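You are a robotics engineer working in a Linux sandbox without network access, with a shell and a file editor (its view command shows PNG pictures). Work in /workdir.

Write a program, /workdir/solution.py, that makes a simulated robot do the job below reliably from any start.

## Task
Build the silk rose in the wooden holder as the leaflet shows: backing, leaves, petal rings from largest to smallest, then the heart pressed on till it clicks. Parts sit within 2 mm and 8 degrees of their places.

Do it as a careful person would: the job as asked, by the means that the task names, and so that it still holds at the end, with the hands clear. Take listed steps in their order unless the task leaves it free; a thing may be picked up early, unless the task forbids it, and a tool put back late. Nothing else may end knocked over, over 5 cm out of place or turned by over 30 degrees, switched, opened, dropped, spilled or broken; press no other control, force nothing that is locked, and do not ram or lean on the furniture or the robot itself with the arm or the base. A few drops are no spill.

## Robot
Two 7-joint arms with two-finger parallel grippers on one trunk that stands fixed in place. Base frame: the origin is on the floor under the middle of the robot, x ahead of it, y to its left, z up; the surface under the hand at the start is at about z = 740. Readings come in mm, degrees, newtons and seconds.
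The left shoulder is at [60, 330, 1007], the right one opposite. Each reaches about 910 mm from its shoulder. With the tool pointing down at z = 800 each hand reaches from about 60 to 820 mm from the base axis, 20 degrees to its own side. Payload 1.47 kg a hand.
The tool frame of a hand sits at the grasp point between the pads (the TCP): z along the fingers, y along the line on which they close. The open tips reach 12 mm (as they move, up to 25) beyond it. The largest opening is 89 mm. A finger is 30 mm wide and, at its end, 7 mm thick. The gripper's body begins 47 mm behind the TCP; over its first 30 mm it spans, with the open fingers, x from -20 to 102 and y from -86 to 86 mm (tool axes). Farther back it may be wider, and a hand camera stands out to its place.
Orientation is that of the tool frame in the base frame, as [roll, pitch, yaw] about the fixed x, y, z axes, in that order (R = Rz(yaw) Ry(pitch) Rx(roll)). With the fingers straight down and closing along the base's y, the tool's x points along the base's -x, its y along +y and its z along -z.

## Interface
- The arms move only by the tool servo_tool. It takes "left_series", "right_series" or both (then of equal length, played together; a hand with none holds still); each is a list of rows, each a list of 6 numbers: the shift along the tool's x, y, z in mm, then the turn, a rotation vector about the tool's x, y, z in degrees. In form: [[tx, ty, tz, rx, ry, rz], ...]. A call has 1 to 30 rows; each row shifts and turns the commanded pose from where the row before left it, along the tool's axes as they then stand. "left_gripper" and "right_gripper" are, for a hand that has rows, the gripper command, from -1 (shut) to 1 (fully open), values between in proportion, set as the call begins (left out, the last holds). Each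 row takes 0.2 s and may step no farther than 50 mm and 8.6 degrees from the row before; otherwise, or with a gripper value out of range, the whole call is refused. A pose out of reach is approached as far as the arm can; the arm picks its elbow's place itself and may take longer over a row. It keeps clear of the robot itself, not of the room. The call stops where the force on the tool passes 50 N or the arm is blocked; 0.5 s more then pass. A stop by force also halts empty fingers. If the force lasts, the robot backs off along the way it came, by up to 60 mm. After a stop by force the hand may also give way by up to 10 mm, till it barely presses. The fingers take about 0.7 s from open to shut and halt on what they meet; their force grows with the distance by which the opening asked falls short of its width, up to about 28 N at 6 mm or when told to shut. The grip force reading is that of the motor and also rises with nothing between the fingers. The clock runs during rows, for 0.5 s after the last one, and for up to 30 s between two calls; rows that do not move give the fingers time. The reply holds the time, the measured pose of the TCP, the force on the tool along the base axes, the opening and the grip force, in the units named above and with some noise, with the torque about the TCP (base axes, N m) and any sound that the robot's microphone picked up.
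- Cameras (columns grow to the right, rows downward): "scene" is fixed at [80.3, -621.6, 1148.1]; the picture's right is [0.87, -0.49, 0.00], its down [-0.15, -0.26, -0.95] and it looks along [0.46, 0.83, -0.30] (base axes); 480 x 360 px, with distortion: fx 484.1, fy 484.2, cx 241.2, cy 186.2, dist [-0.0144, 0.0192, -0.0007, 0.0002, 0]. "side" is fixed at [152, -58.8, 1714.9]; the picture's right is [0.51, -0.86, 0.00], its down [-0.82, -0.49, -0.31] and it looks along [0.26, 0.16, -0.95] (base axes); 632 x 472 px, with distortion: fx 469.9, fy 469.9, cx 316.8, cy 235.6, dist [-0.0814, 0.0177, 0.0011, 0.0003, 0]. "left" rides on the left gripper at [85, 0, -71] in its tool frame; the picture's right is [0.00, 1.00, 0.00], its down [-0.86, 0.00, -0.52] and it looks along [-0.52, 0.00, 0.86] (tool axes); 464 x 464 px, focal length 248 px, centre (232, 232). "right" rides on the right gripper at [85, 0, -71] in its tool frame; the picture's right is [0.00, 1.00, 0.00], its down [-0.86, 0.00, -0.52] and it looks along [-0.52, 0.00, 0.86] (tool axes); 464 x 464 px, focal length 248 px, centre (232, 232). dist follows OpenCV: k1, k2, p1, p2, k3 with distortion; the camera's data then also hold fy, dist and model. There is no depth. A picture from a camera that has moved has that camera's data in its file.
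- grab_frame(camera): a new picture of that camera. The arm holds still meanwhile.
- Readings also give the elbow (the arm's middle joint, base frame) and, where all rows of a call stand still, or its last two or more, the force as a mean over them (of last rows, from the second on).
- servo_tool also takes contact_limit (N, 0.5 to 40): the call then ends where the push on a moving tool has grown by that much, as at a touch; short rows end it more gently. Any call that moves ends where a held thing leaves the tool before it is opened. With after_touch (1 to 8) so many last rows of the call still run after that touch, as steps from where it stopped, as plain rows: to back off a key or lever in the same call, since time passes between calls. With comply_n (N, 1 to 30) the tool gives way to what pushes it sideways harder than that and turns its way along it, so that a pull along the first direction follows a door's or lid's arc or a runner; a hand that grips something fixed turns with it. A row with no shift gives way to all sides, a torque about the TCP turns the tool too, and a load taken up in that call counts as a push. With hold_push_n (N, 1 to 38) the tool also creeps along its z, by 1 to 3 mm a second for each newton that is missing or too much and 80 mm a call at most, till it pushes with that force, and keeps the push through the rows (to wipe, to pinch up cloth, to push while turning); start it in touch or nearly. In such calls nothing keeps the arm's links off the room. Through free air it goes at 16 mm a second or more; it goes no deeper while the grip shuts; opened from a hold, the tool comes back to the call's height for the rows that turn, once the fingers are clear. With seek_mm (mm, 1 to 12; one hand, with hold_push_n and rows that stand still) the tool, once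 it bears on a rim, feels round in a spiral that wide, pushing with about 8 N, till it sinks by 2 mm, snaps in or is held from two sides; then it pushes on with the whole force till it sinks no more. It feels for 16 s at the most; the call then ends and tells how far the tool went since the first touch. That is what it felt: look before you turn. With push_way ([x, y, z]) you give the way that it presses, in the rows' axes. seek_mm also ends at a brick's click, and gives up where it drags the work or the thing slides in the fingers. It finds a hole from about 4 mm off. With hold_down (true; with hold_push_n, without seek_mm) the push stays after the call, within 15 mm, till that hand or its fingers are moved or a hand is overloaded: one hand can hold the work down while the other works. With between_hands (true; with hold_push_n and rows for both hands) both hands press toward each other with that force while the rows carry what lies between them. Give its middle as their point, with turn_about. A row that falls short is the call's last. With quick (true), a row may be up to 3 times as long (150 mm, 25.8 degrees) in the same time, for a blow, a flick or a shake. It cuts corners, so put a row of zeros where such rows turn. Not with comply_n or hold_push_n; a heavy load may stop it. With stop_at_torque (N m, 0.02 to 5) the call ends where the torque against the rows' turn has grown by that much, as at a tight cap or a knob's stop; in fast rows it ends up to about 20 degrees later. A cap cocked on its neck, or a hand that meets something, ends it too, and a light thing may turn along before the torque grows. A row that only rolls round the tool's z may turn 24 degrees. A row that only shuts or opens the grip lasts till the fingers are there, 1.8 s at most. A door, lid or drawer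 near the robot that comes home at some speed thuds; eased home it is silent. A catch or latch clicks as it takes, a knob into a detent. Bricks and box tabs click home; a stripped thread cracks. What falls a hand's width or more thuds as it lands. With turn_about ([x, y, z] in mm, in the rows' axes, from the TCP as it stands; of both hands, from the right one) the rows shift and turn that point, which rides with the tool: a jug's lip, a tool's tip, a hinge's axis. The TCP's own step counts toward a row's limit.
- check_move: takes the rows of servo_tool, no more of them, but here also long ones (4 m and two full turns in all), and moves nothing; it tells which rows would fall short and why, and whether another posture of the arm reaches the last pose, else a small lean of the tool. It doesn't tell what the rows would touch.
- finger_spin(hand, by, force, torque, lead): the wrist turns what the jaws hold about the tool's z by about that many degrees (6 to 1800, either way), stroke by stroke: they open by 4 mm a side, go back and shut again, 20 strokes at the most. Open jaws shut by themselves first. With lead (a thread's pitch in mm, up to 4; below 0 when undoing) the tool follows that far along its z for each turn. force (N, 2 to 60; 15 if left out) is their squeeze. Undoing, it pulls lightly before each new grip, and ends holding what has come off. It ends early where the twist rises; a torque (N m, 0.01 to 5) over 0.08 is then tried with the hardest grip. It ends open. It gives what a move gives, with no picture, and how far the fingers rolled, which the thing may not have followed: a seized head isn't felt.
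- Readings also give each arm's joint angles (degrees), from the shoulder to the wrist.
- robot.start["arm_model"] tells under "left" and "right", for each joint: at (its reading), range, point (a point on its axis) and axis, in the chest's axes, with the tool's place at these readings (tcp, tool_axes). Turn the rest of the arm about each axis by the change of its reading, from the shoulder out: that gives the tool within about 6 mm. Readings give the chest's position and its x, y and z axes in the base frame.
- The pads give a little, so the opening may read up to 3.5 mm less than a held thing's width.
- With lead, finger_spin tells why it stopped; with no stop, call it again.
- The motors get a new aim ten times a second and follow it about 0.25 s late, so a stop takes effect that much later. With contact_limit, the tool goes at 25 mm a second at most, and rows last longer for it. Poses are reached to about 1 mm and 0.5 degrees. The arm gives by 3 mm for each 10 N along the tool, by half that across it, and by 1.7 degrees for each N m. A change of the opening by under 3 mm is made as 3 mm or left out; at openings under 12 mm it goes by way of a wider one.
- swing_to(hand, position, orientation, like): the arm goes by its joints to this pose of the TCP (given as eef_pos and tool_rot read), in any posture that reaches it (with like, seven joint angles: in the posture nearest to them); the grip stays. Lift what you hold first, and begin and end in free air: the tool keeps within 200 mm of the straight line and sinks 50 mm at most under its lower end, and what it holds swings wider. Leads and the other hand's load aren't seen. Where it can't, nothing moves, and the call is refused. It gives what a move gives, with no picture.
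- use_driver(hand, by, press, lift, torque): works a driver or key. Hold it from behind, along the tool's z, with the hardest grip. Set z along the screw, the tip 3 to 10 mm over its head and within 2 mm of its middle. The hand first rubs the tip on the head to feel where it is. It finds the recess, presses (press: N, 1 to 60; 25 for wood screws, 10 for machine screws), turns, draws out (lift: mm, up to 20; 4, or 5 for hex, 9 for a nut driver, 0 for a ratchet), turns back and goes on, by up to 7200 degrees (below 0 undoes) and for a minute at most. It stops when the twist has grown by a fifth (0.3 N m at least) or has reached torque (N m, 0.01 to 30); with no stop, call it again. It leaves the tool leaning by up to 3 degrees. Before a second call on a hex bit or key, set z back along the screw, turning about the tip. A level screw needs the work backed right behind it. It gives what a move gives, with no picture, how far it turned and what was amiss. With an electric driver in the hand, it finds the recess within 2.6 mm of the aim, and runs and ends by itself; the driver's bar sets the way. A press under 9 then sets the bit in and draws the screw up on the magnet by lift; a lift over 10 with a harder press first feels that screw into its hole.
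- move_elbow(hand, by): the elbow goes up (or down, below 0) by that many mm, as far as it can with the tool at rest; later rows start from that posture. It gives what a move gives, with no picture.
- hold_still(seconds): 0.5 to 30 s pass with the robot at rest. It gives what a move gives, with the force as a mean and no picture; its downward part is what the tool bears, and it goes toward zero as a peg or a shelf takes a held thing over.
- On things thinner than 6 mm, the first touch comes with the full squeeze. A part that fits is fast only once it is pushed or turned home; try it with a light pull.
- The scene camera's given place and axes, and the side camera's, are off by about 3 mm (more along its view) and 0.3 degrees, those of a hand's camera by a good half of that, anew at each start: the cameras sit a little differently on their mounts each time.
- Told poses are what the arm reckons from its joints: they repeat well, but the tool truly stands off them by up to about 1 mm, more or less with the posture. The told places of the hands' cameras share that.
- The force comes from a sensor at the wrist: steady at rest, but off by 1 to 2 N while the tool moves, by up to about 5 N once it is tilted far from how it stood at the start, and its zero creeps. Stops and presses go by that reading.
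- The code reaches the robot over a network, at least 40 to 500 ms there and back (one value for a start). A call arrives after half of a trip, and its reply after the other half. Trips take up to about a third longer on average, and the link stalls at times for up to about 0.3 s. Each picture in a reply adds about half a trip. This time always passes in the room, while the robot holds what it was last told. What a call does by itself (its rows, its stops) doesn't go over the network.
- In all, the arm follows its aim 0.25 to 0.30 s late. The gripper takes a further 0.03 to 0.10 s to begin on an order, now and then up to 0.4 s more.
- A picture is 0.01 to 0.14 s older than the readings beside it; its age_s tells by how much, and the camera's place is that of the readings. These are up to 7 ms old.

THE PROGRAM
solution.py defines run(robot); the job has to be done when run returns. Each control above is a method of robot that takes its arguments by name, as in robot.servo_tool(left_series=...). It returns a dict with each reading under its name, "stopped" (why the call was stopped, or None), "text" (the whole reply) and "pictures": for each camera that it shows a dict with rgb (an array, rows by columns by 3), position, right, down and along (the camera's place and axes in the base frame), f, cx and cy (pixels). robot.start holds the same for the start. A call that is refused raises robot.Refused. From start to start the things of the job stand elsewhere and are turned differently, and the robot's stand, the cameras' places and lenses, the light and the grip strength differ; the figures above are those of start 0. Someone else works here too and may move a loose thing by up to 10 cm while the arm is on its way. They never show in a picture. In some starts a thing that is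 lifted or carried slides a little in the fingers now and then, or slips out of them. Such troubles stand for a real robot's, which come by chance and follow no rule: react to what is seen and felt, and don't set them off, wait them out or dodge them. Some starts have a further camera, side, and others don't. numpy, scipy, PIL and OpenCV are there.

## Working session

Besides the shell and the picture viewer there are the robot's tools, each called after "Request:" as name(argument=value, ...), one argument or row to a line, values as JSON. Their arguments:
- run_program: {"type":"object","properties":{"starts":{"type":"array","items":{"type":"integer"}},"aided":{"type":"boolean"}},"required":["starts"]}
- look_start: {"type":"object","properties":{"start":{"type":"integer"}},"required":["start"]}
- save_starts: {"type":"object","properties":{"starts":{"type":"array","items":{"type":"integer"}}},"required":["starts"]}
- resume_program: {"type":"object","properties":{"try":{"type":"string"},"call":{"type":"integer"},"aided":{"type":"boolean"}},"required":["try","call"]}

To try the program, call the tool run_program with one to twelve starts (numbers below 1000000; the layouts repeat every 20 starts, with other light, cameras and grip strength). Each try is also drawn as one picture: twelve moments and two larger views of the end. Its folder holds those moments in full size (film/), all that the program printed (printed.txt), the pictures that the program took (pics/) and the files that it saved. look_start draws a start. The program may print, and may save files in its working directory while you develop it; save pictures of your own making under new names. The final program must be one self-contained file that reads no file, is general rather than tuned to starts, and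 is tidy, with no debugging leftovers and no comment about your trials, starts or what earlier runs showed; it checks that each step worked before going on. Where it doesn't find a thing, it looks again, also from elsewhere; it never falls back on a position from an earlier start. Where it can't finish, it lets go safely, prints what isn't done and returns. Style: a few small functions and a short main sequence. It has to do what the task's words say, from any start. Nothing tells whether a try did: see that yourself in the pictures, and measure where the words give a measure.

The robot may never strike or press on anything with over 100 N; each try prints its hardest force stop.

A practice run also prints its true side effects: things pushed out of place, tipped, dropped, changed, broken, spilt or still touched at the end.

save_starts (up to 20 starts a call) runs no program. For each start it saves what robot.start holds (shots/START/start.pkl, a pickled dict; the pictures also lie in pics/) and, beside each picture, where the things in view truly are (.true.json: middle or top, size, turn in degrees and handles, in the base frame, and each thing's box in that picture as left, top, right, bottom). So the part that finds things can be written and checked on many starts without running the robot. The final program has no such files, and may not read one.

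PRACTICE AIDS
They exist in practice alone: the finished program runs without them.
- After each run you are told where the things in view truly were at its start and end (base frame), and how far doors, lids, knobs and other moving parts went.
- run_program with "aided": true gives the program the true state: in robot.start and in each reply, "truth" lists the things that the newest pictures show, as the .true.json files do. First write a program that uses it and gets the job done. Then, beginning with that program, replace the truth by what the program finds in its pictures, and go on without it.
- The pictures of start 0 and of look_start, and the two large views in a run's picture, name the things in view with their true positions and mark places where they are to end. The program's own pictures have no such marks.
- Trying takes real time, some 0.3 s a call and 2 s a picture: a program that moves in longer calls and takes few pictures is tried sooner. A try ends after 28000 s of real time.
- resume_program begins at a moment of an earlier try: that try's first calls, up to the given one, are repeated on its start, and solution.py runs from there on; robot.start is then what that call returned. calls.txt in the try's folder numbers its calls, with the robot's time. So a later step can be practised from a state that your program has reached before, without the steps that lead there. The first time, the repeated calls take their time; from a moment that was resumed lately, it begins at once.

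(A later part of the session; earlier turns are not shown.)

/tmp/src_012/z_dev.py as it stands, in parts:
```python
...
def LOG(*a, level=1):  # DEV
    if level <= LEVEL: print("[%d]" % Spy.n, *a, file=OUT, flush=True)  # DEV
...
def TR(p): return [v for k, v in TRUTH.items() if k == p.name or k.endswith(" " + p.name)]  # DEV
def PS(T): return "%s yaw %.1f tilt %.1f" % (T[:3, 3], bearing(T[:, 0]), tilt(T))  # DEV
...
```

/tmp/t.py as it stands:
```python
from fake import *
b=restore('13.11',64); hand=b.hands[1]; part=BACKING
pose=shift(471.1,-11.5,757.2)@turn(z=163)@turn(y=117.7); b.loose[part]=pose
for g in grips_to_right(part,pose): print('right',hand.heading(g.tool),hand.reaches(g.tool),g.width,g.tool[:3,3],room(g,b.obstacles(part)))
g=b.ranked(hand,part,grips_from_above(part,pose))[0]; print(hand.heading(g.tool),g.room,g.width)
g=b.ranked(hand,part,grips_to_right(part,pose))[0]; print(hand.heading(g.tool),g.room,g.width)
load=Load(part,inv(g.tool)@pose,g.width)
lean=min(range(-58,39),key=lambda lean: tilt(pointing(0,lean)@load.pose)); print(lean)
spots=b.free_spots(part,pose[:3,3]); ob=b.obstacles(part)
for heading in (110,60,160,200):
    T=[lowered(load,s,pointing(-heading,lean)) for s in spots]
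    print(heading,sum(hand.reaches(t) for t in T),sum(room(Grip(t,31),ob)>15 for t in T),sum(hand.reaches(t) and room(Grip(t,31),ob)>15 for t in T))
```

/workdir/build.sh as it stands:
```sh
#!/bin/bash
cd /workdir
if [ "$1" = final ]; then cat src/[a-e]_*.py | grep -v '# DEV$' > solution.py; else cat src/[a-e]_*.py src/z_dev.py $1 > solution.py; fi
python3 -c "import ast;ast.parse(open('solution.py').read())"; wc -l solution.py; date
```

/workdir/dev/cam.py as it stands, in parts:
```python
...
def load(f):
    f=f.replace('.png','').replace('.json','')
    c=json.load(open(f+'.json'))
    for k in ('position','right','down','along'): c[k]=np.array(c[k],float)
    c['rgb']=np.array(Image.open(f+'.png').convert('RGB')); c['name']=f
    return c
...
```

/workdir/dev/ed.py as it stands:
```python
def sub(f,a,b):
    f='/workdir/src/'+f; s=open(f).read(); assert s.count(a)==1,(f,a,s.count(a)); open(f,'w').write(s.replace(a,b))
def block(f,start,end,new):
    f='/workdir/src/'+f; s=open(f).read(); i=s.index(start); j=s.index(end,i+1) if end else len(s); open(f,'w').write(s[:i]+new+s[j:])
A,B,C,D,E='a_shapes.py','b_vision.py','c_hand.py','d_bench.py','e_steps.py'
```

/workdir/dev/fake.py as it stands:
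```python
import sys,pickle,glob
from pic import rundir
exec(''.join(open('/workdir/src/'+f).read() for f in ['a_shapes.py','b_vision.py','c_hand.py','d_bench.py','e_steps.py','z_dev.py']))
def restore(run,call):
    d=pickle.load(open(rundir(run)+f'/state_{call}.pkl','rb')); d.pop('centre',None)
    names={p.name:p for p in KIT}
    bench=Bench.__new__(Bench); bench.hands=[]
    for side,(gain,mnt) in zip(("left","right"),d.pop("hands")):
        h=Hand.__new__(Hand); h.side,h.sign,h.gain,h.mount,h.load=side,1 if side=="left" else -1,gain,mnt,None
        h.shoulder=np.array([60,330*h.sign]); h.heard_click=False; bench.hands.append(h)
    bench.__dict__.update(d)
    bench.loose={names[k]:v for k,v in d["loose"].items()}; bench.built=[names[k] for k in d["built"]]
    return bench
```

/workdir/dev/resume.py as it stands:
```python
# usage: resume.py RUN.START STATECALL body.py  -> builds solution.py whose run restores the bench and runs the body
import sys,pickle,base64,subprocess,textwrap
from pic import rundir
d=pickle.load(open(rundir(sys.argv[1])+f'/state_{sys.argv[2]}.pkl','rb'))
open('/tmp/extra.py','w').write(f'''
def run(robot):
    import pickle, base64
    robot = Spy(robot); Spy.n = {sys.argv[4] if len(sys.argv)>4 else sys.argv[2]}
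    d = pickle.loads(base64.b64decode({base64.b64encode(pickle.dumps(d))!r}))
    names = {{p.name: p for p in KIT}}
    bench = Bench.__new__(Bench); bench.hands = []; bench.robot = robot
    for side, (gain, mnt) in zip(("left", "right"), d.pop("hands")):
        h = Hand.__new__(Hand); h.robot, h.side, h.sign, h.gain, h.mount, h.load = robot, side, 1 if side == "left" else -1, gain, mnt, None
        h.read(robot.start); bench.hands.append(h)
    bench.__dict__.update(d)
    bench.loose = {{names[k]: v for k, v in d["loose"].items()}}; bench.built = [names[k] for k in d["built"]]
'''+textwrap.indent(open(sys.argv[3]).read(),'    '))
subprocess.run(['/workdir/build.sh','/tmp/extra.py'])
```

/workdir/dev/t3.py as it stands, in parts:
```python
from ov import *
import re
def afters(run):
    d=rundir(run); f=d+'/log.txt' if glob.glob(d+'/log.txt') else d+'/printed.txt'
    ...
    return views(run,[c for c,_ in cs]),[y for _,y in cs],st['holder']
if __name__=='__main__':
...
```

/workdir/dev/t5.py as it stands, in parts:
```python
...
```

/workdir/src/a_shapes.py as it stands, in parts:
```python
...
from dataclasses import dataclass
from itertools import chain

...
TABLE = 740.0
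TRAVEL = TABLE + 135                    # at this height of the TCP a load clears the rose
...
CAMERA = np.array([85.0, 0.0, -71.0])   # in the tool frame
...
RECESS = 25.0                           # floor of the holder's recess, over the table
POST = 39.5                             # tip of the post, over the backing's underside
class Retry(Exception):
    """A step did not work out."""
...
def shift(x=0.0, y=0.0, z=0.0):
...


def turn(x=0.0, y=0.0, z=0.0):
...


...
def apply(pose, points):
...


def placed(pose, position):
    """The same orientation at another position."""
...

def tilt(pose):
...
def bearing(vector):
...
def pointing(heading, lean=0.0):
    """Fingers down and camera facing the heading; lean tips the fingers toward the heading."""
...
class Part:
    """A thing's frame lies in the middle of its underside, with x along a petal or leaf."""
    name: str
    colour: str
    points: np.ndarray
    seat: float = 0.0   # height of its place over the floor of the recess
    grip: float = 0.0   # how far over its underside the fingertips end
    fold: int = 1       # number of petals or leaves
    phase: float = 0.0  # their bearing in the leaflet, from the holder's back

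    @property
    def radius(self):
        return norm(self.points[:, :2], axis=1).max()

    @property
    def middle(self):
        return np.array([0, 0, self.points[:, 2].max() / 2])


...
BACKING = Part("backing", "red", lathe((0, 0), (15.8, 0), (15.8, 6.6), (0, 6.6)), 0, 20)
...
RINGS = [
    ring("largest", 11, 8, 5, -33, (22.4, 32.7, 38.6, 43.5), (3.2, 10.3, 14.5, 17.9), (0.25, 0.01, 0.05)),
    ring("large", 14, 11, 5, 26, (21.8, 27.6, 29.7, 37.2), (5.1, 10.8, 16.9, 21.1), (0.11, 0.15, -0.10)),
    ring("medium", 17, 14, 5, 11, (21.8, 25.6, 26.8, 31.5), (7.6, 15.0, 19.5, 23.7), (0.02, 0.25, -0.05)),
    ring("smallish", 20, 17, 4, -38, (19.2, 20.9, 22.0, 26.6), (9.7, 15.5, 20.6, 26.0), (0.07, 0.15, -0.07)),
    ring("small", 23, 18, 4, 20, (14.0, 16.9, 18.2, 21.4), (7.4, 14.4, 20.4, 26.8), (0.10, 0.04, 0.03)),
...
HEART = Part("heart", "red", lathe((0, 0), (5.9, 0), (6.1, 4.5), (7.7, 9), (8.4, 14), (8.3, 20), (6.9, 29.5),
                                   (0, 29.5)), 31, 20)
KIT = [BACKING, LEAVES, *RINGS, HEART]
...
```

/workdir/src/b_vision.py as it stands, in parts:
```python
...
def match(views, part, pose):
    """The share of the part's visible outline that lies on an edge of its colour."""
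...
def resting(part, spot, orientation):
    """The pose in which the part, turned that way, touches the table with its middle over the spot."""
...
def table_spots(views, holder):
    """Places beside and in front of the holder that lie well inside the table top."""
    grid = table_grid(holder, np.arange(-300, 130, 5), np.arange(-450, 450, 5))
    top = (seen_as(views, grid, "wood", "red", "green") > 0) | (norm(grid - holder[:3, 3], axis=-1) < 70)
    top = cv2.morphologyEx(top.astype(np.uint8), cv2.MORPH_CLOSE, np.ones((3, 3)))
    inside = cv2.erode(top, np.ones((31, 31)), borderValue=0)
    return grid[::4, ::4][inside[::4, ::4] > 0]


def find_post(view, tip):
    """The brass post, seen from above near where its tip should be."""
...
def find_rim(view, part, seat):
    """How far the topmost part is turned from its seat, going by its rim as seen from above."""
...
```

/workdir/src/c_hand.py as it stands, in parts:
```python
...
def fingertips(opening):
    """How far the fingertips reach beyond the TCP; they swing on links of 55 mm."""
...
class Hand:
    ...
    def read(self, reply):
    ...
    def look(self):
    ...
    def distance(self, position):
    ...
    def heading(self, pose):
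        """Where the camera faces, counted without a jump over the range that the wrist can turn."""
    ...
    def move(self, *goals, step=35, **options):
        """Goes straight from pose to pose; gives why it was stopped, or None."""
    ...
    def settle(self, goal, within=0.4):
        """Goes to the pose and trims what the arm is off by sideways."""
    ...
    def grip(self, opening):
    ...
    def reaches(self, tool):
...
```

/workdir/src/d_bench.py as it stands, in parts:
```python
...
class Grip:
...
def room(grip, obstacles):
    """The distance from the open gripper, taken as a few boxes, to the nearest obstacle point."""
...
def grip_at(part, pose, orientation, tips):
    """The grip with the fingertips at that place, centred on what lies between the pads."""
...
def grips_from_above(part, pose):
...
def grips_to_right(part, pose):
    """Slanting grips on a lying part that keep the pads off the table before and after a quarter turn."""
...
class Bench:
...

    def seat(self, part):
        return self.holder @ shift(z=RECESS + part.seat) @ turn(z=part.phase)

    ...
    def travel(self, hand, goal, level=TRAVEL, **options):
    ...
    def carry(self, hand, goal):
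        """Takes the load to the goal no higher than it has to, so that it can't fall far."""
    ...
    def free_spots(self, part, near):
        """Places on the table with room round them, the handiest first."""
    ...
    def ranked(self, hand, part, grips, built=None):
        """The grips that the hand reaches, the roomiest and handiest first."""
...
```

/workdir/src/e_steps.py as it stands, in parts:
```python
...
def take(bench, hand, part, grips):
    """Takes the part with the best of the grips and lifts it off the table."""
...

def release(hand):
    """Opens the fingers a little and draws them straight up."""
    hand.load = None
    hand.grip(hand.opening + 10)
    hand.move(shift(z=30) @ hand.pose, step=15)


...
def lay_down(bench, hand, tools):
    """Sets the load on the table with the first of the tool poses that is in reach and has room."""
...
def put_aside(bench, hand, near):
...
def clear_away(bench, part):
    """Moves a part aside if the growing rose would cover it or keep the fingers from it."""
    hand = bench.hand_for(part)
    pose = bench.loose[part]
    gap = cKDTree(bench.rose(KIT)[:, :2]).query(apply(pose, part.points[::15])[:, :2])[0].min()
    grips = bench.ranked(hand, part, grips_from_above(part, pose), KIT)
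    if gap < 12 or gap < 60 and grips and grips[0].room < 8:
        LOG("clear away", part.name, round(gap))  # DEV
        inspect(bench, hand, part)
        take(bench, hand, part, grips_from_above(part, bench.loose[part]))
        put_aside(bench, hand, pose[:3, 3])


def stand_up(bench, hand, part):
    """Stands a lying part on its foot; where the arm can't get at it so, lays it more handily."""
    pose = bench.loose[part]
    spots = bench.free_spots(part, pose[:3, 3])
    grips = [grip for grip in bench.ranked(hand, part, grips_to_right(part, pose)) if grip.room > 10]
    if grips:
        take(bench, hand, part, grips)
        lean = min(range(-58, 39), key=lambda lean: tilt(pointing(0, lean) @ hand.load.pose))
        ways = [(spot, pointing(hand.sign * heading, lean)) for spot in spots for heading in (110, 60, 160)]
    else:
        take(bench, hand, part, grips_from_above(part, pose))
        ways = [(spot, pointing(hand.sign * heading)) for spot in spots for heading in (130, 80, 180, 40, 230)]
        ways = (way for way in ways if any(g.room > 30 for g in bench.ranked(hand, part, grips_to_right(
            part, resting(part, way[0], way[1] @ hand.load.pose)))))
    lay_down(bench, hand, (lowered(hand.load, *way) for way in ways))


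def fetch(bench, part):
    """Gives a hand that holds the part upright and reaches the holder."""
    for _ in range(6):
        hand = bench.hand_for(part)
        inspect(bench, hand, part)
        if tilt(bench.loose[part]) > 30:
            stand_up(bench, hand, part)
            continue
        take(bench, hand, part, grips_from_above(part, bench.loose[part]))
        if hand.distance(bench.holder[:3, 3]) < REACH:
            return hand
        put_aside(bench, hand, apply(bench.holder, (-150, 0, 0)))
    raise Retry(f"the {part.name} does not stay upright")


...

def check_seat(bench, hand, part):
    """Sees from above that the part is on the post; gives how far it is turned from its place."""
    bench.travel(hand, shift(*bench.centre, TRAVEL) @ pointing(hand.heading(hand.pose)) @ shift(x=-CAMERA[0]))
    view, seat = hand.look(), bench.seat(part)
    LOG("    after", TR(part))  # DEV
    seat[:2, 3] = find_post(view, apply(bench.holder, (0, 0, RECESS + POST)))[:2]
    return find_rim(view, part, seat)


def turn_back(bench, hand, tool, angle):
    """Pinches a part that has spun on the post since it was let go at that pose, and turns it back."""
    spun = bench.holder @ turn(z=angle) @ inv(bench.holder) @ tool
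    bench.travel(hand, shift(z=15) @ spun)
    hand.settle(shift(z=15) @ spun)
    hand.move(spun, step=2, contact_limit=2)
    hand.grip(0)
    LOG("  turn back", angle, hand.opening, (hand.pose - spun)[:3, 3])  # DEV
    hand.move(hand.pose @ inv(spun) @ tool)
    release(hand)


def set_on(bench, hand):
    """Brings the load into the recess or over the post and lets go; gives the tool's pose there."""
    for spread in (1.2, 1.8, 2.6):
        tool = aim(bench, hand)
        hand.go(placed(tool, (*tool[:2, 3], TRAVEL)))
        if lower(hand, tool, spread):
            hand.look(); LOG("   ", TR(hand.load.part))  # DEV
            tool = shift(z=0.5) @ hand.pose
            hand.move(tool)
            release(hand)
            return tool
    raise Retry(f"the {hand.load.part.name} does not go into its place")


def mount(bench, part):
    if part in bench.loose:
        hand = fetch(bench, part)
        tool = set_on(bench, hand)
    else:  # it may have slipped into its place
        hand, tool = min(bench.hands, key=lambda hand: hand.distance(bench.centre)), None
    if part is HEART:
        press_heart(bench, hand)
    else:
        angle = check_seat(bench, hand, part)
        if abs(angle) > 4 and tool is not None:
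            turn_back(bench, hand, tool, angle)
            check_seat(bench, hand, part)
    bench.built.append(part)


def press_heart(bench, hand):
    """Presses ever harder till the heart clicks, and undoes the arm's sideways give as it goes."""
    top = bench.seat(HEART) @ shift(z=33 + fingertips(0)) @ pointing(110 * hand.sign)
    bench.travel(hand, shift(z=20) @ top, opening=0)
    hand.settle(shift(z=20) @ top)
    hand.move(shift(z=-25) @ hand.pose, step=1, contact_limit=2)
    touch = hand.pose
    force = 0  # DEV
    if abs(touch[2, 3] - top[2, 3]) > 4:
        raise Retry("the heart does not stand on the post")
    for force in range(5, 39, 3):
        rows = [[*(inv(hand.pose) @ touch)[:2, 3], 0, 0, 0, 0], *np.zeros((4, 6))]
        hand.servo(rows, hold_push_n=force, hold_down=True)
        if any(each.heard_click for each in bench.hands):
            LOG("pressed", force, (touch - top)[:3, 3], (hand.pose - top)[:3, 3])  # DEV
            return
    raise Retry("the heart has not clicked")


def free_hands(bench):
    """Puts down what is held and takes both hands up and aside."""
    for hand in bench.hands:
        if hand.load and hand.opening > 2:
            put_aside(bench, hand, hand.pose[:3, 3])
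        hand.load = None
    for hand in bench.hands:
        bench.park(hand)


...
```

```bash
cd /workdir/dev && echo $PYTHONPATH; cp /tmp/t.py t5.py; OMP_NUM_THREADS=1 python3 t5.py
```

```text
right -197.0 True 32.59434115636371 [451.9  -5.6 771.3] 4.5395972101260895
right -17.00000000000003 False 32.59434115636371 [457.7  -7.4 777.3] 3.2957894622148842
-197.0 18.83882979991688 32.59434115636371
-197.0 4.5395972101260895 32.59434115636371
38
110 139 34 4
60 179 21 1
160 129 15 3
200 179 11 9
```

```bash
cd /workdir/dev && cat > t6.py <<'EOF'
import re,glob,collections,numpy as np
names=['leaf collar','largest petal ring','large petal ring','medium petal ring','smallish petal ring','small petal ring','smallest petal ring','heart','backing']
D=collections.defaultdict(list)
for f in glob.glob('../runs/01[23]*/log.txt')+glob.glob('../runs/012*/printed.txt'):
    cur=None
    for l in open(f):
        m=re.match(r'\[\d+\] ([a-z ]+) \[ *(\S+) +(\S+) +(\S+?) *\]',l)
        if m and m[1] in names: cur=m[1]; z0=float(m[4])
        m=re.search(r'held \[ *(\S+) +(\S+) +(\S+?) *\]',l)
        if m: hz=float(m[3])
        m=re.search(r'lowered \[ *(\S+) +(\S+) +(\S+?) *\]',l)
        if m: D[cur].append(round(float(m[3])-hz,1))
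for k in names: print(k,sorted(D[k]))
from fake import *
for p in RINGS: print(p.name,p.seat,p.grip,p.seat+p.grip,p.seat+2*p.middle[2],p.radius)
EOF
python3 t6.py
```

```text
leaf collar [-1.2, -1.1, -0.8, -0.8, -0.7, -0.6, -0.6, -0.4, -0.3, -0.1, -0.1, 0.3, 1.0]
largest petal ring [-0.2, 0.0, 0.1, 0.2, 0.4, 0.4, 0.7, 0.7, 0.8, 1.0, 1.1, 1.2, 2.5]
large petal ring [2.6, 2.9, 3.8, 3.9, 4.1, 4.3, 4.4, 4.4, 4.6, 4.7, 4.9, 5.5, 5.7]
medium petal ring [5.5, 5.7, 5.7, 5.8, 6.1, 6.3, 6.3, 6.4, 6.9, 7.1, 7.1, 7.7, 8.1]
smallish petal ring [4.4, 4.5, 5.0, 5.1, 5.2, 5.3, 5.5, 5.5, 5.7, 6.0, 6.1, 6.8, 7.6, 15.9, 16.0]
small petal ring [5.2, 5.6, 5.8, 6.1, 6.1, 6.1, 6.3, 6.4, 6.6, 6.8, 6.9, 7.0, 7.4]
smallest petal ring [5.6, 5.9, 6.0, 6.2, 6.2, 6.2, 6.5, 6.8, 6.9, 7.0, 7.1, 7.5, 8.2]
heart [0.5, 0.7, 0.8, 1.0, 1.3, 1.3, 1.5, 1.7, 2.0, 2.1, 2.3, 3.0]
backing [-0.7, -0.5, -0.4, -0.3, -0.3, 0.0, 0.3, 0.5, 0.5, 0.6, 0.8, 0.9, 0.9, 1.7, 1.9, 2.0, 2.4, 2.4, 2.7, 2.7, 3.1, 3.3, 3.4, 3.7, 3.9, 4.4]
largest petal ring 11 8 19 28.899674809717144 43.499389812367696
large petal ring 14 11 25 35.10000000000001 37.2
medium petal ring 17 14 31 40.69993527922213 31.512936877588878
smallish petal ring 20 17 37 45.99975818530889 26.599901220541778
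small petal ring 23 18 41 49.800000000000004 21.4
smallest petal ring 26 18 44 51.300000000000004 16.001122439695376
```

```bash
cd /workdir/dev && cat > /tmp/e.py <<'EOF'
from ed import *
block(E,'def lay_down','def clear_away','''def lay_down(bench, hand, near, orientations, next_grips=grips_from_above):
    """Sets the load on the table, with the tool turned one of those ways, where there is room to take it again."""
    def space(tool):
        later = [room(grip, obstacles) for grip in next_grips(part, tool @ held)[:12] if hand.reaches(grip.tool)]
        return min(room(Grip(tool, hand.opening), obstacles), max(later, default=-99) - 8)

    part, held = hand.load.part, hand.load.pose
    obstacles, best, most = bench.obstacles(part, KIT), None, 0
    for spot, way in product(bench.free_spots(part, near), orientations):
        tool = resting(part, spot, way @ held) @ inv(held)
        if most < 18 and hand.reaches(tool) and space(tool) > most:
            best, most = tool, space(tool)
    if best is None:
        raise Retry(f"there is no room to put the {part.name} down")
    bench.carry(hand, shift(z=20) @ best)
    hand.move(shift(z=-4) @ best, step=2, contact_limit=3)
    LOG("  laid", PS(hand.pose @ held), "head %.0f room %.0f" % (hand.heading(best), most), (hand.pose - best)[2, 3].round(1))  # DEV
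    bench.loose[part] = hand.pose @ held
    release(hand)


''')
EOF
cat > t5.py <<'EOF'
from fake import *
import time
b=restore('13.11',64); hand=b.hands[1]; part=BACKING
pose=shift(471.1,-11.5,757.2)@turn(z=163)@turn(y=117.7); b.loose[part]=pose
ob=b.obstacles(part); print(len(ob),len(part.points),len(RINGS[0].points))
t=time.time(); G=grips_from_above(part,pose); print(len(G),time.time()-t)
t=time.time(); room(G[0],ob); print(time.time()-t)
t=time.time(); G=grips_from_above(RINGS[0],b.loose[RINGS[0]]); print(len(G),time.time()-t)
t=time.time(); resting(RINGS[0],pose[:3,3],pose); print(time.time()-t)
print({p.name:a[:2,3] for p,a in b.loose.items()}, b.spots.min(0), b.spots.max(0))
EOF
OMP_NUM_THREADS=1 python3 t5.py
```

```text
14273 6891 39395
12 0.0015151500701904297
0.0034742355346679688
10 0.0034258365631103516
0.00027060508728027344
{'leaf collar': array([426.2, 369.9]), 'medium petal ring': array([ 384.8, -209.7]), 'large petal ring': array([395.7,  27.5]), 'largest petal ring': array([ 515.5, -208.3]), 'smallish petal ring': array([366.5, 121.4]), 'backing': array([471.1, -11.5]), 'small petal ring': array([364.5, 225. ]), 'smallest petal ring': array([517.1, 209.3]), 'heart': array([524.6,   2.1])} [ 376.2 -270.1  740. ] [556.2 469.9 740. ]
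```

```bash
cd /workdir/dev && cat > /tmp/e.py <<'EOF'
from ed import *
block(E,'def lay_down','def clear_away','''def lay_down(bench, hand, near, orientations, next_grips=None):
    """Sets the load on the table, with the tool turned one of those ways, where it and a next grip have room."""
    part, held = hand.load.part, hand.load.pose
    obstacles, best = bench.obstacles(part), Grip(None, 0)
    for spot, way in product(bench.free_spots(part, near), orientations):
        grip = Grip(resting(part, spot, way @ held) @ inv(held), hand.opening)
        if best.room < 15 and hand.reaches(grip.tool):
            grip.room = room(grip, obstacles)
            if next_grips:
                later = [room(g, obstacles) - 8 for g in next_grips(part, grip.tool @ held) if hand.reaches(g.tool)]
                grip.room = min(grip.room, max(later, default=0))
            best = max(best, grip, key=lambda grip: grip.room)
    if best.tool is None:
        raise Retry(f"there is no room to put the {part.name} down")
    bench.carry(hand, shift(z=20) @ best.tool)
    hand.move(shift(z=-4) @ best.tool, step=2, contact_limit=3)
    LOG("  laid", PS(hand.pose @ held), "head %.0f room %.0f" % (hand.heading(best.tool), best.room), (hand.pose - best.tool)[2, 3].round(1))  # DEV
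    bench.loose[part] = hand.pose @ held
    release(hand)


''')
sub(E,'''        put_aside(bench, hand, pose[:3, 3])''','''        lay_down(bench, hand, pose[:3, 3], [hand.pose])''')
block(E,'def stand_up','def fetch','''def stand_up(bench, hand, part):
    """Stands a lying part on its foot; where the arm can't get at it so, lays it more handily."""
    pose = bench.loose[part]
    grips = [grip for grip in bench.ranked(hand, part, grips_to_right(part, pose)) if grip.room > 7]
    take(bench, hand, part, grips or grips_from_above(part, pose))
    lean = min(range(-58, 39), key=lambda lean: tilt(pointing(0, lean) @ hand.load.pose)) if grips else 0
    ways = [pointing(hand.sign * heading, lean) for heading in (120, 70, 160, 200, 40, 230)]
    lay_down(bench, hand, pose[:3, 3], ways, None if grips else grips_to_right)


''')
sub(E,'put_aside(bench, hand, apply(bench.holder, (-150, 0, 0)))','lay_down(bench, hand, apply(bench.holder, (-150, 0, 0)), [hand.pose])')
sub(E,'put_aside(bench, hand, hand.pose[:3, 3])','lay_down(bench, hand, hand.pose[:3, 3], [hand.pose])')
sub(A,'from itertools import chain','from itertools import chain, product')
sub(B,'np.ones((31, 31))','np.ones((27, 27))')
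block(E,'def check_seat','def set_on','''def check_seat(bench, hand, part):
    """Sees from above that the part is on the post; gives its seat and how far it is turned from it."""
    bench.travel(hand, shift(*bench.centre, TRAVEL) @ pointing(hand.heading(hand.pose)) @ shift(x=-CAMERA[0]))
    view, seat = hand.look(), bench.seat(part)
    LOG("    after", TR(part))  # DEV
    seat[:2, 3] = find_post(view, apply(bench.holder, (0, 0, RECESS + POST)))[:2]
    return seat, find_rim(view, part, seat)


def turn_back(bench, hand, part, seat, angle, height):
    """Pinches the petal tips of a ring that has spun on the post, with the TCP at that height, and turns it back."""
    pose = seat @ turn(z=angle)
    ways = [pointing(bearing(pose[:, 1]) + 360 * k / part.fold) for k in range(part.fold)]
    grip = bench.ranked(hand, part, [grip_at(part, pose, way, apply(pose, (0, 0, part.grip))) for way in ways])[0]
    pinch = placed(grip.tool, (*grip.tool[:2, 3], height))
    bench.travel(hand, shift(z=10) @ pinch, opening=grip.width + 7)
    hand.settle(shift(z=6) @ pinch)
    hand.move(pinch, step=2, contact_limit=4)
    LOG("  turn back", angle, "%.1f" % grip.width, hand.opening, (hand.pose - pinch)[:3, 3], hand.reply[hand.side + "_force"])  # DEV
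    hand.grip(grip.width - 2)
    LOG("  turn back", hand.opening, (hand.pose - pinch)[:3, 3], hand.reply[hand.side + "_force"], hand.reply[hand.side + "_finger_force"])  # DEV
    hand.move(shift(z=1.5) @ pinch, shift(z=1.5) @ seat @ inv(pose) @ pinch)
    release(hand)


''')
sub(E,'''gives the tool's pose there."""''','''gives the TCP's height there."""''')
sub(E,'''            tool = shift(z=0.5) @ hand.pose
            hand.move(tool)
            release(hand)
            return tool
''','''            height = hand.pose[2, 3]
            hand.move(shift(z=0.5) @ hand.pose)
            release(hand)
            return height
''')
block(E,'def mount','def press_heart','''def mount(bench, part):
    if part in bench.loose:
        hand = fetch(bench, part)
        height = set_on(bench, hand)
    else:  # it may have slipped into its place
        hand, height = min(bench.hands, key=lambda hand: hand.distance(bench.centre)), None
    if part is HEART:
        press_heart(bench, hand)
    else:
        seat, angle = check_seat(bench, hand, part)
        for _ in range(3):
            if height and part in RINGS and abs(angle) > 5:
                turn_back(bench, hand, part, seat, angle, height)
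                seat, angle = check_seat(bench, hand, part)
    bench.built.append(part)


''')
sub(E,'''            LOG("pressed", force, (touch - top)[:3, 3], (hand.pose - top)[:3, 3])  # DEV
            return
    raise Retry("the heart has not clicked")''','''            break
    LOG("pressed", force, (touch - top)[:3, 3], (hand.pose - top)[:3, 3])  # DEV
    hand.move(shift(z=30) @ hand.pose, step=10)
    if not bench.clicked:
        raise Retry("the heart has not clicked")''')
sub(E,'''        if any(each.heard_click for each in bench.hands):''','''        if bench.clicked:''')
sub(E,'''    force = 0  # DEV
''','')
sub(D,'''    def seat(self, part):''','''    @property
    def clicked(self):
        return any(hand.heard_click for hand in self.hands)

    def seat(self, part):''')
EOF
cp /tmp/e.py e_.py; python3 e_.py; python3 - <<'EOF'
s=open('/workdir/dev/resume.py').read()
s=s.replace("h.read(robot.start)","h.shoulder, h.heard_click = np.array([60, 330 * h.sign]), False; h.read(robot.start)").replace("    bench.__dict__.update(d)","    d.pop('centre'); bench.__dict__.update(d)")
open('/workdir/dev/resume.py','w').write(s)
EOF
cat > /tmp/body.py <<'EOF'
hand = bench.hands[1]; part = RINGS[4]; del bench.loose[part]
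def state():
    LOG("   ALL", [(TR(p)[0][1], TR(p)[0][2]) for p in KIT[:8] if TR(p)])
def wiggle(hand, part, height, offs):
    for off in offs:
        seat, angle = check_seat(bench, hand, part); state()
        turn_back(bench, hand, part, seat @ turn(z=off), angle - off, height)
    check_seat(bench, hand, part); state()
wiggle(hand, part, TABLE + RECESS + 23 + 18 + 6.9 + fingertips(40), (0, 15, -15, 0))
bench.built.append(part); part = RINGS[5]
hand = fetch(bench, part); height = set_on(bench, hand)
wiggle(hand, part, height, (20, -15, 10, 0))
EOF
python3 resume.py 13.10 253 /tmp/body.py 284
```

```text
1051 solution.py
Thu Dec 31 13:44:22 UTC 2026
```

Request:
resume_program(
  try="013_start10",
  call=284,
  aided=true,
)

```text
start 10: the program ran to its end; ended at 831 s after 132 calls; force stops 0; side effects: none; picture: runs/014_start10/film.png
truly, at the start (base frame, mm): brooch backing middle [275.0, 276.0, 760.0], turned 20.0 degrees; leaf collar middle [381.0, 157.0, 747.0], turned -93.0 degrees; largest petal ring middle [388.0, -289.0, 750.0], turned -5.0 degrees; large petal ring middle [332.0, -27.0, 752.0], turned 146.0 degrees; medium petal ring middle [305.0, -165.0, 753.0], turned -50.0 degrees; smallish petal ring middle [522.0, 253.0, 754.0], turned 138.0 degrees; small petal ring middle [467.0, -127.0, 754.0], turned -72.0 degrees; smallest petal ring middle [464.0, -201.0, 753.0], turned 15.0 degrees; rose heart middle [454.0, -11.0, 750.0], turned -167.0 degrees; leaflet middle [649.0, -60.0, 873.0], turned -90.0 degrees
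truly, at the end (base frame, mm): brooch backing middle [417.0, -50.0, 785.0], turned 16.0 degrees; leaf collar middle [403.0, -50.0, 780.0], turned -89.0 degrees; largest petal ring middle [417.0, -51.0, 785.0], turned -17.0 degrees; large petal ring middle [418.0, -50.0, 791.0], turned 129.0 degrees; medium petal ring middle [417.0, -50.0, 795.0], turned -14.0 degrees; smallish petal ring middle [417.0, -51.0, 799.0], turned 87.0 degrees; small petal ring middle [417.0, -51.0, 802.0], turned -93.0 degrees; smallest petal ring middle [418.0, -51.0, 805.0], turned 29.0 degrees; rose heart middle [455.0, 62.0, 750.0], turned 115.0 degrees; leaflet middle [649.0, -60.0, 873.0], turned -90.0 degrees; brown stock box middle [662.0, 400.0, 769.0], turned -91.0 degrees
```

```bash
cd /workdir && grep -v "post area" runs/014_start10/log.txt | cut -c1-220
```

```text
[286]     after [([416.0, -50.0, 802.0], -84.0, 0, [788.0, 816.0])]
[286]   rim 0.274 6
[286]    ALL [(13.0, 0), (-92.0, 0), (-20.0, 0), (126.0, 0), (-17.0, 0), (91.0, 0), (-84.0, 0), (15.0, 0)]
[289]   turn back 6 43.8 49.6 [ 0.2  0.1 -0.6] [0.3, 0.2, -0.4]
[290]   turn back 42.0 [ 0.3 -0.  -0.2] [0.5, -0.2, 0.1] 0.2
[295]     after [([417.0, -49.0, 802.0], -86.0, 0, [788.0, 816.0])]
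[295]   rim 0.279 4
[295]    ALL [(13.0, 0), (-92.0, 0), (-20.0, 0), (126.0, 0), (-17.0, 0), (92.0, 0), (-86.0, 0), (15.0, 0)]
[298]   turn back -11 43.8 51.6 [-0.1 -0.  -0.3] [0.6, 0.1, -0.3]
[299]   turn back 44.0 [-0.1 -0.  -0.1] [0.7, 0.2, -0.2] 17.6
[304]     after [([417.0, -49.0, 802.0], -76.0, 0, [788.0, 816.0])]
[304]   rim 0.281 15
[304]    ALL [(15.0, 0), (-90.0, 0), (-19.0, 0), (127.0, 0), (-16.0, 0), (93.0, 0), (-76.0, 0), (15.0, 0)]
[315]   turn back 30 43.8 51.2 [-0.1  0.2 -0.1] [0.6, 0.5, -0.1]
[316]    ! ['stopped in row 1 (right hand): the held thing left the tool; the commanded pose is now the measured one']
[316]   turn back 41.6 [ 0.2  0.2 -0.1] [0.5, 0.4, 0.2] 0.2
[321]     after [([417.0, -49.0, 802.0], -80.0, 0, [788.0, 816.0])]
[321]   rim 0.274 10
[321]    ALL [(14.0, 0), (-91.0, 0), (-19.0, 0), (127.0, 0), (-16.0, 0), (93.0, 0), (-80.0, 0), (15.0, 0)]
[324]   turn back 10 43.8 51.6 [-0.4 -0.1 -0.2] [0.4, 0.4, -0.1]
[325]   turn back 44.0 [-0.4 -0.   0.1] [0.5, 0.4, 0.0] 16.7
[330]     after [([417.0, -49.0, 802.0], -91.0, 0, [788.0, 816.0])]
[330]   rim 0.275 0
[330]    ALL [(14.0, 0), (-91.0, 0), (-20.0, 0), (127.0, 0), (-17.0, 0), (93.0, 0), (-91.0, 0), (15.0, 0)]
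[334] smallest petal ring [ 464.5 -199.9  740.7] yaw 3.9 tilt 0.2 0.80 moved 1 [([464.0, -201.0, 753.0], 15.0, 0, [740.0, 767.0])]
[340]   grip right head -86 room 24 width 31.5 32.0
[343]   held [ 0.4  1.2 -0.2] yaw -0.5 tilt 0.7 0.84 32.0 [ 443.2 -128.5  832.3] yaw 17.6 tilt 0.6 [([443.0, -131.0, 844.0], 29.0, 0, [831.0, 858.0])]
[343]   aim [0.6 0.3]
[346]   lowered [-0.1  0.7  6.2] entry 13.5 [0.5, 1.1, 0.7]
[347]     [([419.0, -51.0, 810.0], 29.0, 1, [796.0, 823.0])]
[352]     after [([418.0, -50.0, 805.0], 31.0, 0, [791.0, 818.0])]
[352]   rim 0.285 1
[352]    ALL [(14.0, 0), (-91.0, 0), (-19.0, 0), (127.0, 0), (-16.0, 0), (92.0, 0), (-91.0, 0), (31.0, 0)]
[363]   turn back -19 31.5 38.8 [ 0.2 -0.3  0.3] [0.5, 0.4, 0.1]
[364]   turn back 30.4 [0.2 0.2 1.7] [-0.7, 2.0, 2.7] 1.2
[369]     after [([417.0, -50.0, 805.0], 39.0, 0, [791.0, 818.0])]
[369]   rim 0.281 11
[369]    ALL [(16.0, 0), (-89.0, 0), (-17.0, 0), (129.0, 0), (-14.0, 0), (104.0, 0), (-78.0, 0), (39.0, 0)]
[380]   turn back 26 31.5 40.0 [0.2 0.3 0. ] [0.6, 0.6, 0.2]
[381]   turn back 29.6 [0.7 1.3 1.1] [0.1, 1.2, 2.1] 1.0
[386]     after [([418.0, -51.0, 805.0], 19.0, 0, [791.0, 818.0])]
[386]   rim 0.277 -7
[386]    ALL [(14.0, 0), (-91.0, 0), (-19.0, 0), (127.0, 0), (-16.0, 0), (84.0, 0), (-96.0, 0), (19.0, 0)]
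[397]   turn back -17 31.5 39.6 [ 0.1 -0.5 -0.6] [0.6, 0.5, 0.0]
[398]   turn back 30.0 [0.5 1.1 1.5] [-0.2, 2.1, 3.0] 1.2
[403]     after [([417.0, -51.0, 805.0], 30.0, 0, [791.0, 818.0])]
[403]   rim 0.281 1
[403]    ALL [(17.0, 0), (-88.0, 0), (-16.0, 0), (130.0, 0), (-13.0, 0), (89.0, 0), (-91.0, 0), (30.0, 0)]
[410]   turn back 1 31.5 39.6 [-0.1  0.3  0.3] [0.7, 0.6, 0.2]
[411]   turn back 30.0 [-0.1  0.5  0.8] [0.9, 1.3, 1.6] 0.8
[416]     after [([418.0, -51.0, 805.0], 29.0, 0, [791.0, 818.0])]
[416]   rim 0.282 1
[416]    ALL [(16.0, 0), (-89.0, 0), (-17.0, 0), (129.0, 0), (-14.0, 0), (87.0, 0), (-93.0, 0), (29.0, 0)]
```

```bash
cd /workdir/dev && cat > e_.py <<'EOF'
from ed import *
sub(E,'''    grip = bench.ranked(hand, part, [grip_at(part, pose, way, apply(pose, (0, 0, part.grip))) for way in ways])[0]
''','''    tips = apply(pose, 2 * part.middle - (0, 0, 2))
    grip = bench.ranked(hand, part, [grip_at(part, pose, way, tips) for way in ways])[0]
''')
sub(E,'hand.grip(grip.width - 2)','hand.grip(grip.width - 3)')
sub(E,'opening=grip.width + 7','opening=grip.width + 8')
sub(E,'hand.move(shift(z=1.5) @ pinch, shift(z=1.5) @ seat @ inv(pose) @ pinch)','hand.move(shift(z=3) @ hand.pose, shift(z=3) @ seat @ inv(pose) @ hand.pose, step=1.5)')
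EOF
python3 e_.py; cat > /tmp/body.py <<'EOF'
hand = bench.hands[1]; part = RINGS[4]; del bench.loose[part]
def state():
    LOG("   ALL", [(TR(p)[0][1], TR(p)[0][2]) for p in KIT[:8] if TR(p)])
def wiggle(hand, part, height, offs):
    for off in offs:
        seat, angle = check_seat(bench, hand, part); state()
        turn_back(bench, hand, part, seat @ turn(z=off), angle - off, height)
    check_seat(bench, hand, part); state()
wiggle(hand, part, TABLE + RECESS + 23 + 18 + 6.5 + fingertips(40), (0, 15, -15, 0))
bench.built.append(part); part = RINGS[5]
hand = fetch(bench, part); height = set_on(bench, hand)
wiggle(hand, part, height, (20, -15, 10, -10, 0))
EOF
python3 resume.py 13.10 253 /tmp/body.py 284
```

```text
1052 solution.py
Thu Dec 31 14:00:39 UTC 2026
```

Request:
resume_program(
  try="013_start10",
  call=284,
  aided=true,
)

```text
start 10: the program ran to its end; ended at 831 s after 127 calls; force stops 0; side effects: none; picture: runs/015_start10/film.png
truly, at the start (base frame, mm): brooch backing middle [275.0, 276.0, 760.0], turned 20.0 degrees; leaf collar middle [381.0, 157.0, 747.0], turned -93.0 degrees; largest petal ring middle [388.0, -289.0, 750.0], turned -5.0 degrees; large petal ring middle [332.0, -27.0, 752.0], turned 146.0 degrees; medium petal ring middle [305.0, -165.0, 753.0], turned -50.0 degrees; smallish petal ring middle [522.0, 253.0, 754.0], turned 138.0 degrees; small petal ring middle [467.0, -127.0, 754.0], turned -72.0 degrees; smallest petal ring middle [464.0, -201.0, 753.0], turned 15.0 degrees; rose heart middle [454.0, -11.0, 750.0], turned -167.0 degrees; leaflet middle [649.0, -60.0, 873.0], turned -90.0 degrees
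truly, at the end (base frame, mm): brooch backing middle [417.0, -50.0, 785.0], turned 11.0 degrees; leaf collar middle [403.0, -49.0, 780.0], turned -94.0 degrees; largest petal ring middle [417.0, -51.0, 785.0], turned -23.0 degrees; large petal ring middle [418.0, -50.0, 791.0], turned 123.0 degrees; medium petal ring middle [418.0, -50.0, 795.0], turned -20.0 degrees; smallish petal ring middle [417.0, -51.0, 799.0], turned 97.0 degrees; small petal ring middle [417.0, -50.0, 802.0], turned -83.0 degrees; smallest petal ring middle [418.0, -51.0, 805.0], turned 35.0 degrees; rose heart middle [455.0, 62.0, 750.0], turned 115.0 degrees; leaflet middle [649.0, -60.0, 873.0], turned -90.0 degrees; brown stock box middle [662.0, 400.0, 769.0], turned -91.0 degrees
```

```bash
cd /workdir && grep -v "post area\|after" runs/015_start10/log.txt | cut -c1-220
```

```text
[286]   rim 0.278 5
[286]    ALL [(13.0, 0), (-92.0, 0), (-20.0, 0), (126.0, 0), (-17.0, 0), (91.0, 0), (-84.0, 0), (15.0, 0)]
[289]   turn back 5 43.8 52.8 [-0.1 -0.3  0.2] [0.4, 0.4, -0.3]
[290]    ! ['stopped in row 3 (right hand): the held thing left the tool; the commanded pose is now the measured one']
[290]   turn back 40.4 [-0.3 -0.3  0. ] [0.3, 0.2, 0.4] 0.5
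[295]   rim 0.281 3
[295]    ALL [(13.0, 0), (-92.0, 0), (-21.0, 0), (125.0, 0), (-18.0, 0), (91.0, 0), (-88.0, 0), (15.0, 0)]
[298]   turn back -12 43.8 50.4 [0.4 0.2 0.6] [0.4, 0.2, -0.4]
[299]   turn back 43.6 [0.1 0.1 0.5] [0.5, 0.2, -0.4] 16.6
[304]   rim 0.275 14
[304]    ALL [(13.0, 0), (-92.0, 0), (-21.0, 0), (126.0, 0), (-18.0, 0), (104.0, 0), (-76.0, 0), (15.0, 0)]
[312]   turn back 29 43.8 50.8 [ 0.5 -0.1  0.3] [0.6, 0.5, -0.3]
[313]   turn back 40.8 [ 0.6 -0.1  0.5] [0.6, 0.4, -0.2] 0.0
[318]   rim 0.285 14
[318]    ALL [(13.0, 0), (-92.0, 0), (-21.0, 0), (126.0, 0), (-18.0, 0), (103.0, 0), (-77.0, 0), (15.0, 0)]
[321]   turn back 14 43.8 50.8 [ 0.7 -0.1  0. ] [0.5, 0.3, 0.1]
[322]   turn back 40.8 [0.7 0.4 0.2] [0.4, 0.5, 1.6] 0.5
[327]   rim 0.280 13
[327]    ALL [(13.0, 0), (-92.0, 0), (-21.0, 0), (125.0, 0), (-18.0, 0), (103.0, 0), (-78.0, 0), (15.0, 0)]
[331] smallest petal ring [ 464.5 -199.7  741. ] yaw 123.4 tilt 0.1 0.82 moved 1 [([464.0, -201.0, 753.0], 15.0, 0, [740.0, 767.0])]
[339]   grip right head -87 room 24 width 31.5 32.0
[342]   held [ 0.7 -1.4 -0.5] yaw -0.5 tilt 0.9 0.84 32.0 [ 443.6 -128.6  833.1] yaw 137.4 tilt 0.9 [([444.0, -131.0, 845.0], 29.0, 0, [832.0, 859.0])]
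[342]   aim [ 0.2 -0.5]
[346]   lowered [0.5 0.6 7. ] entry 13.5 [0.2, 1.5, 1.1]
[347]     [([419.0, -51.0, 811.0], 30.0, 1, [797.0, 824.0])]
[352]   rim 0.287 3
[352]    ALL [(13.0, 0), (-92.0, 0), (-21.0, 0), (125.0, 0), (-18.0, 0), (102.0, 0), (-78.0, 0), (30.0, 0)]
[357]   turn back -17 31.5 38.8 [ 0.4 -0.3 -0.2] [0.7, 0.6, 0.1]
[358]   turn back 29.2 [ 0.3 -0.1  0.7] [0.2, 1.8, 2.3] 0.6
[363]   rim 0.286 4
[363]    ALL [(12.0, 0), (-93.0, 0), (-22.0, 0), (125.0, 0), (-19.0, 0), (100.0, 0), (-80.0, 0), (32.0, 0)]
[368]   turn back 19 31.5 38.8 [-0.8  0.1 -0.2] [0.7, 0.6, 0.2]
[369]   turn back 29.2 [-0.7  0.2  0.7] [0.8, 1.1, 1.5] 0.3
[374]   rim 0.282 6
[374]    ALL [(12.0, 0), (-93.0, 0), (-22.0, 0), (124.0, 0), (-19.0, 0), (99.0, 0), (-81.0, 0), (33.0, 0)]
[385]   turn back -4 31.5 38.8 [ 0.1 -0.1  0.1] [0.7, 0.9, -0.1]
[386]   turn back 29.2 [-0.  -0.3  0.6] [-0.2, 1.1, 1.2] 0.1
[391]   rim 0.286 7
[391]    ALL [(12.0, 0), (-94.0, 0), (-22.0, 0), (124.0, 0), (-19.0, 0), (99.0, 0), (-81.0, 0), (34.0, 0)]
[395]   turn back 17 31.5 38.8 [-0.9 -0.3  0. ] [0.6, 0.4, 0.1]
[396]   turn back 29.2 [-0.8 -0.   0.5] [0.4, 1.1, 1.3] 0.3
[401]   rim 0.286 8
[401]    ALL [(11.0, 0), (-94.0, 0), (-23.0, 0), (124.0, 0), (-20.0, 0), (98.0, 0), (-82.0, 0), (34.0, 0)]
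[405]   turn back 8 31.5 38.8 [0.3 0.  0. ] [0.6, 0.3, 0.1]
[406]   turn back 29.2 [-0.   0.1  0.6] [0.6, 1.1, 2.0] 0.3
[411]   rim 0.287 7
[411]    ALL [(11.0, 0), (-94.0, 0), (-23.0, 0), (123.0, 0), (-20.0, 0), (97.0, 0), (-83.0, 0), (35.0, 0)]
```

```bash
cd /workdir/dev && cat > e_.py <<'EOF'
from ed import *
sub(E,'''    tips = apply(pose, 2 * part.middle - (0, 0, 2))
    grip = bench.ranked(hand, part, [grip_at(part, pose, way, tips) for way in ways])[0]
''','''    grip = min((grip_at(part, pose, way, apply(pose, (0, 0, part.grip))) for way in ways),
               key=lambda grip: abs(hand.heading(grip.tool) - 130 * hand.sign))
''')
sub(E,'hand.grip(grip.width - 3)','hand.grip(grip.width - 2)')
sub(E,'opening=grip.width + 8','opening=grip.width + 7')
sub(E,'    hand.move(shift(z=3) @ hand.pose, shift(z=3) @ seat @ inv(pose) @ hand.pose, step=1.5)\n','''    hand.move(shift(z=2.5) @ hand.pose)
    hand.move(seat @ inv(pose) @ hand.pose)
''')
sub(E,'if height and part in RINGS and abs(angle) > 5:','if height and part in RINGS[:-1] and abs(angle) > 6:  # the smallest lies too deep to be pinched')
sub(E,'''            hand.move(shift(z=0.5) @ hand.pose)
            release(hand)
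''','''            hand.move(shift(z=0.5) @ hand.pose)
            hand.grip(hand.opening + 3.2)  # the pads still guide it as it drops
            release(hand, 6)
''')
sub(E,'def release(hand):','def release(hand, by=10):')
sub(E,'hand.grip(hand.opening + 10)','hand.grip(hand.opening + by)')
EOF
python3 e_.py; cd ..; ./build.sh; sed -n '/^def turn_back/,/^def press_heart/p' src/e_steps.py
```

```text
1030 solution.py
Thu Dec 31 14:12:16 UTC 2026
def turn_back(bench, hand, part, seat, angle, height):
    """Pinches the petal tips of a ring that has spun on the post, with the TCP at that height, and turns it back."""
    pose = seat @ turn(z=angle)
    ways = [pointing(bearing(pose[:, 1]) + 360 * k / part.fold) for k in range(part.fold)]
    grip = min((grip_at(part, pose, way, apply(pose, (0, 0, part.grip))) for way in ways),
               key=lambda grip: abs(hand.heading(grip.tool) - 130 * hand.sign))
    pinch = placed(grip.tool, (*grip.tool[:2, 3], height))
    bench.travel(hand, shift(z=10) @ pinch, opening=grip.width + 7)
    hand.settle(shift(z=6) @ pinch)
    hand.move(pinch, step=2, contact_limit=4)
    LOG("  turn back", angle, "%.1f" % grip.width, hand.opening, (hand.pose - pinch)[:3, 3], hand.reply[hand.side + "_force"])  # DEV
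    hand.grip(grip.width - 2)
    LOG("  turn back", hand.opening, (hand.pose - pinch)[:3, 3], hand.reply[hand.side + "_force"], hand.reply[hand.side + "_finger_force"])  # DEV
    hand.move(shift(z=2.5) @ hand.pose)
    hand.move(seat @ inv(pose) @ hand.pose)
    release(hand)


def set_on(bench, hand):
    """Brings the load into the recess or over the post and lets go; gives the TCP's height there."""
    for spread in (1.2, 1.8, 2.6):
        tool = aim(bench, hand)
        hand.go(placed(tool, (*tool[:2, 3], TRAVEL)))
        if lower(hand, tool, spread):
            hand.look(); LOG("   ", TR(hand.load.part))  # DEV
            height = hand.pose[2, 3]
            hand.move(shift(z=0.5) @ hand.pose)
            hand.grip(hand.opening + 3.2)  # the pads still guide it as it drops
            release(hand, 6)
            return height
    raise Retry(f"the {hand.load.part.name} does not go into its place")


def mount(bench, part):
    if part in bench.loose:
        hand = fetch(bench, part)
        height = set_on(bench, hand)
    else:  # it may have slipped into its place
        hand, height = min(bench.hands, key=lambda hand: hand.distance(bench.centre)), None
    if part is HEART:
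        press_heart(bench, hand)
    else:
        seat, angle = check_seat(bench, hand, part)
        for _ in range(3):
            if height and part in RINGS[:-1] and abs(angle) > 6:  # the smallest lies too deep to be pinched
                turn_back(bench, hand, part, seat, angle, height)
                seat, angle = check_seat(bench, hand, part)
    bench.built.append(part)


def press_heart(bench, hand):
```

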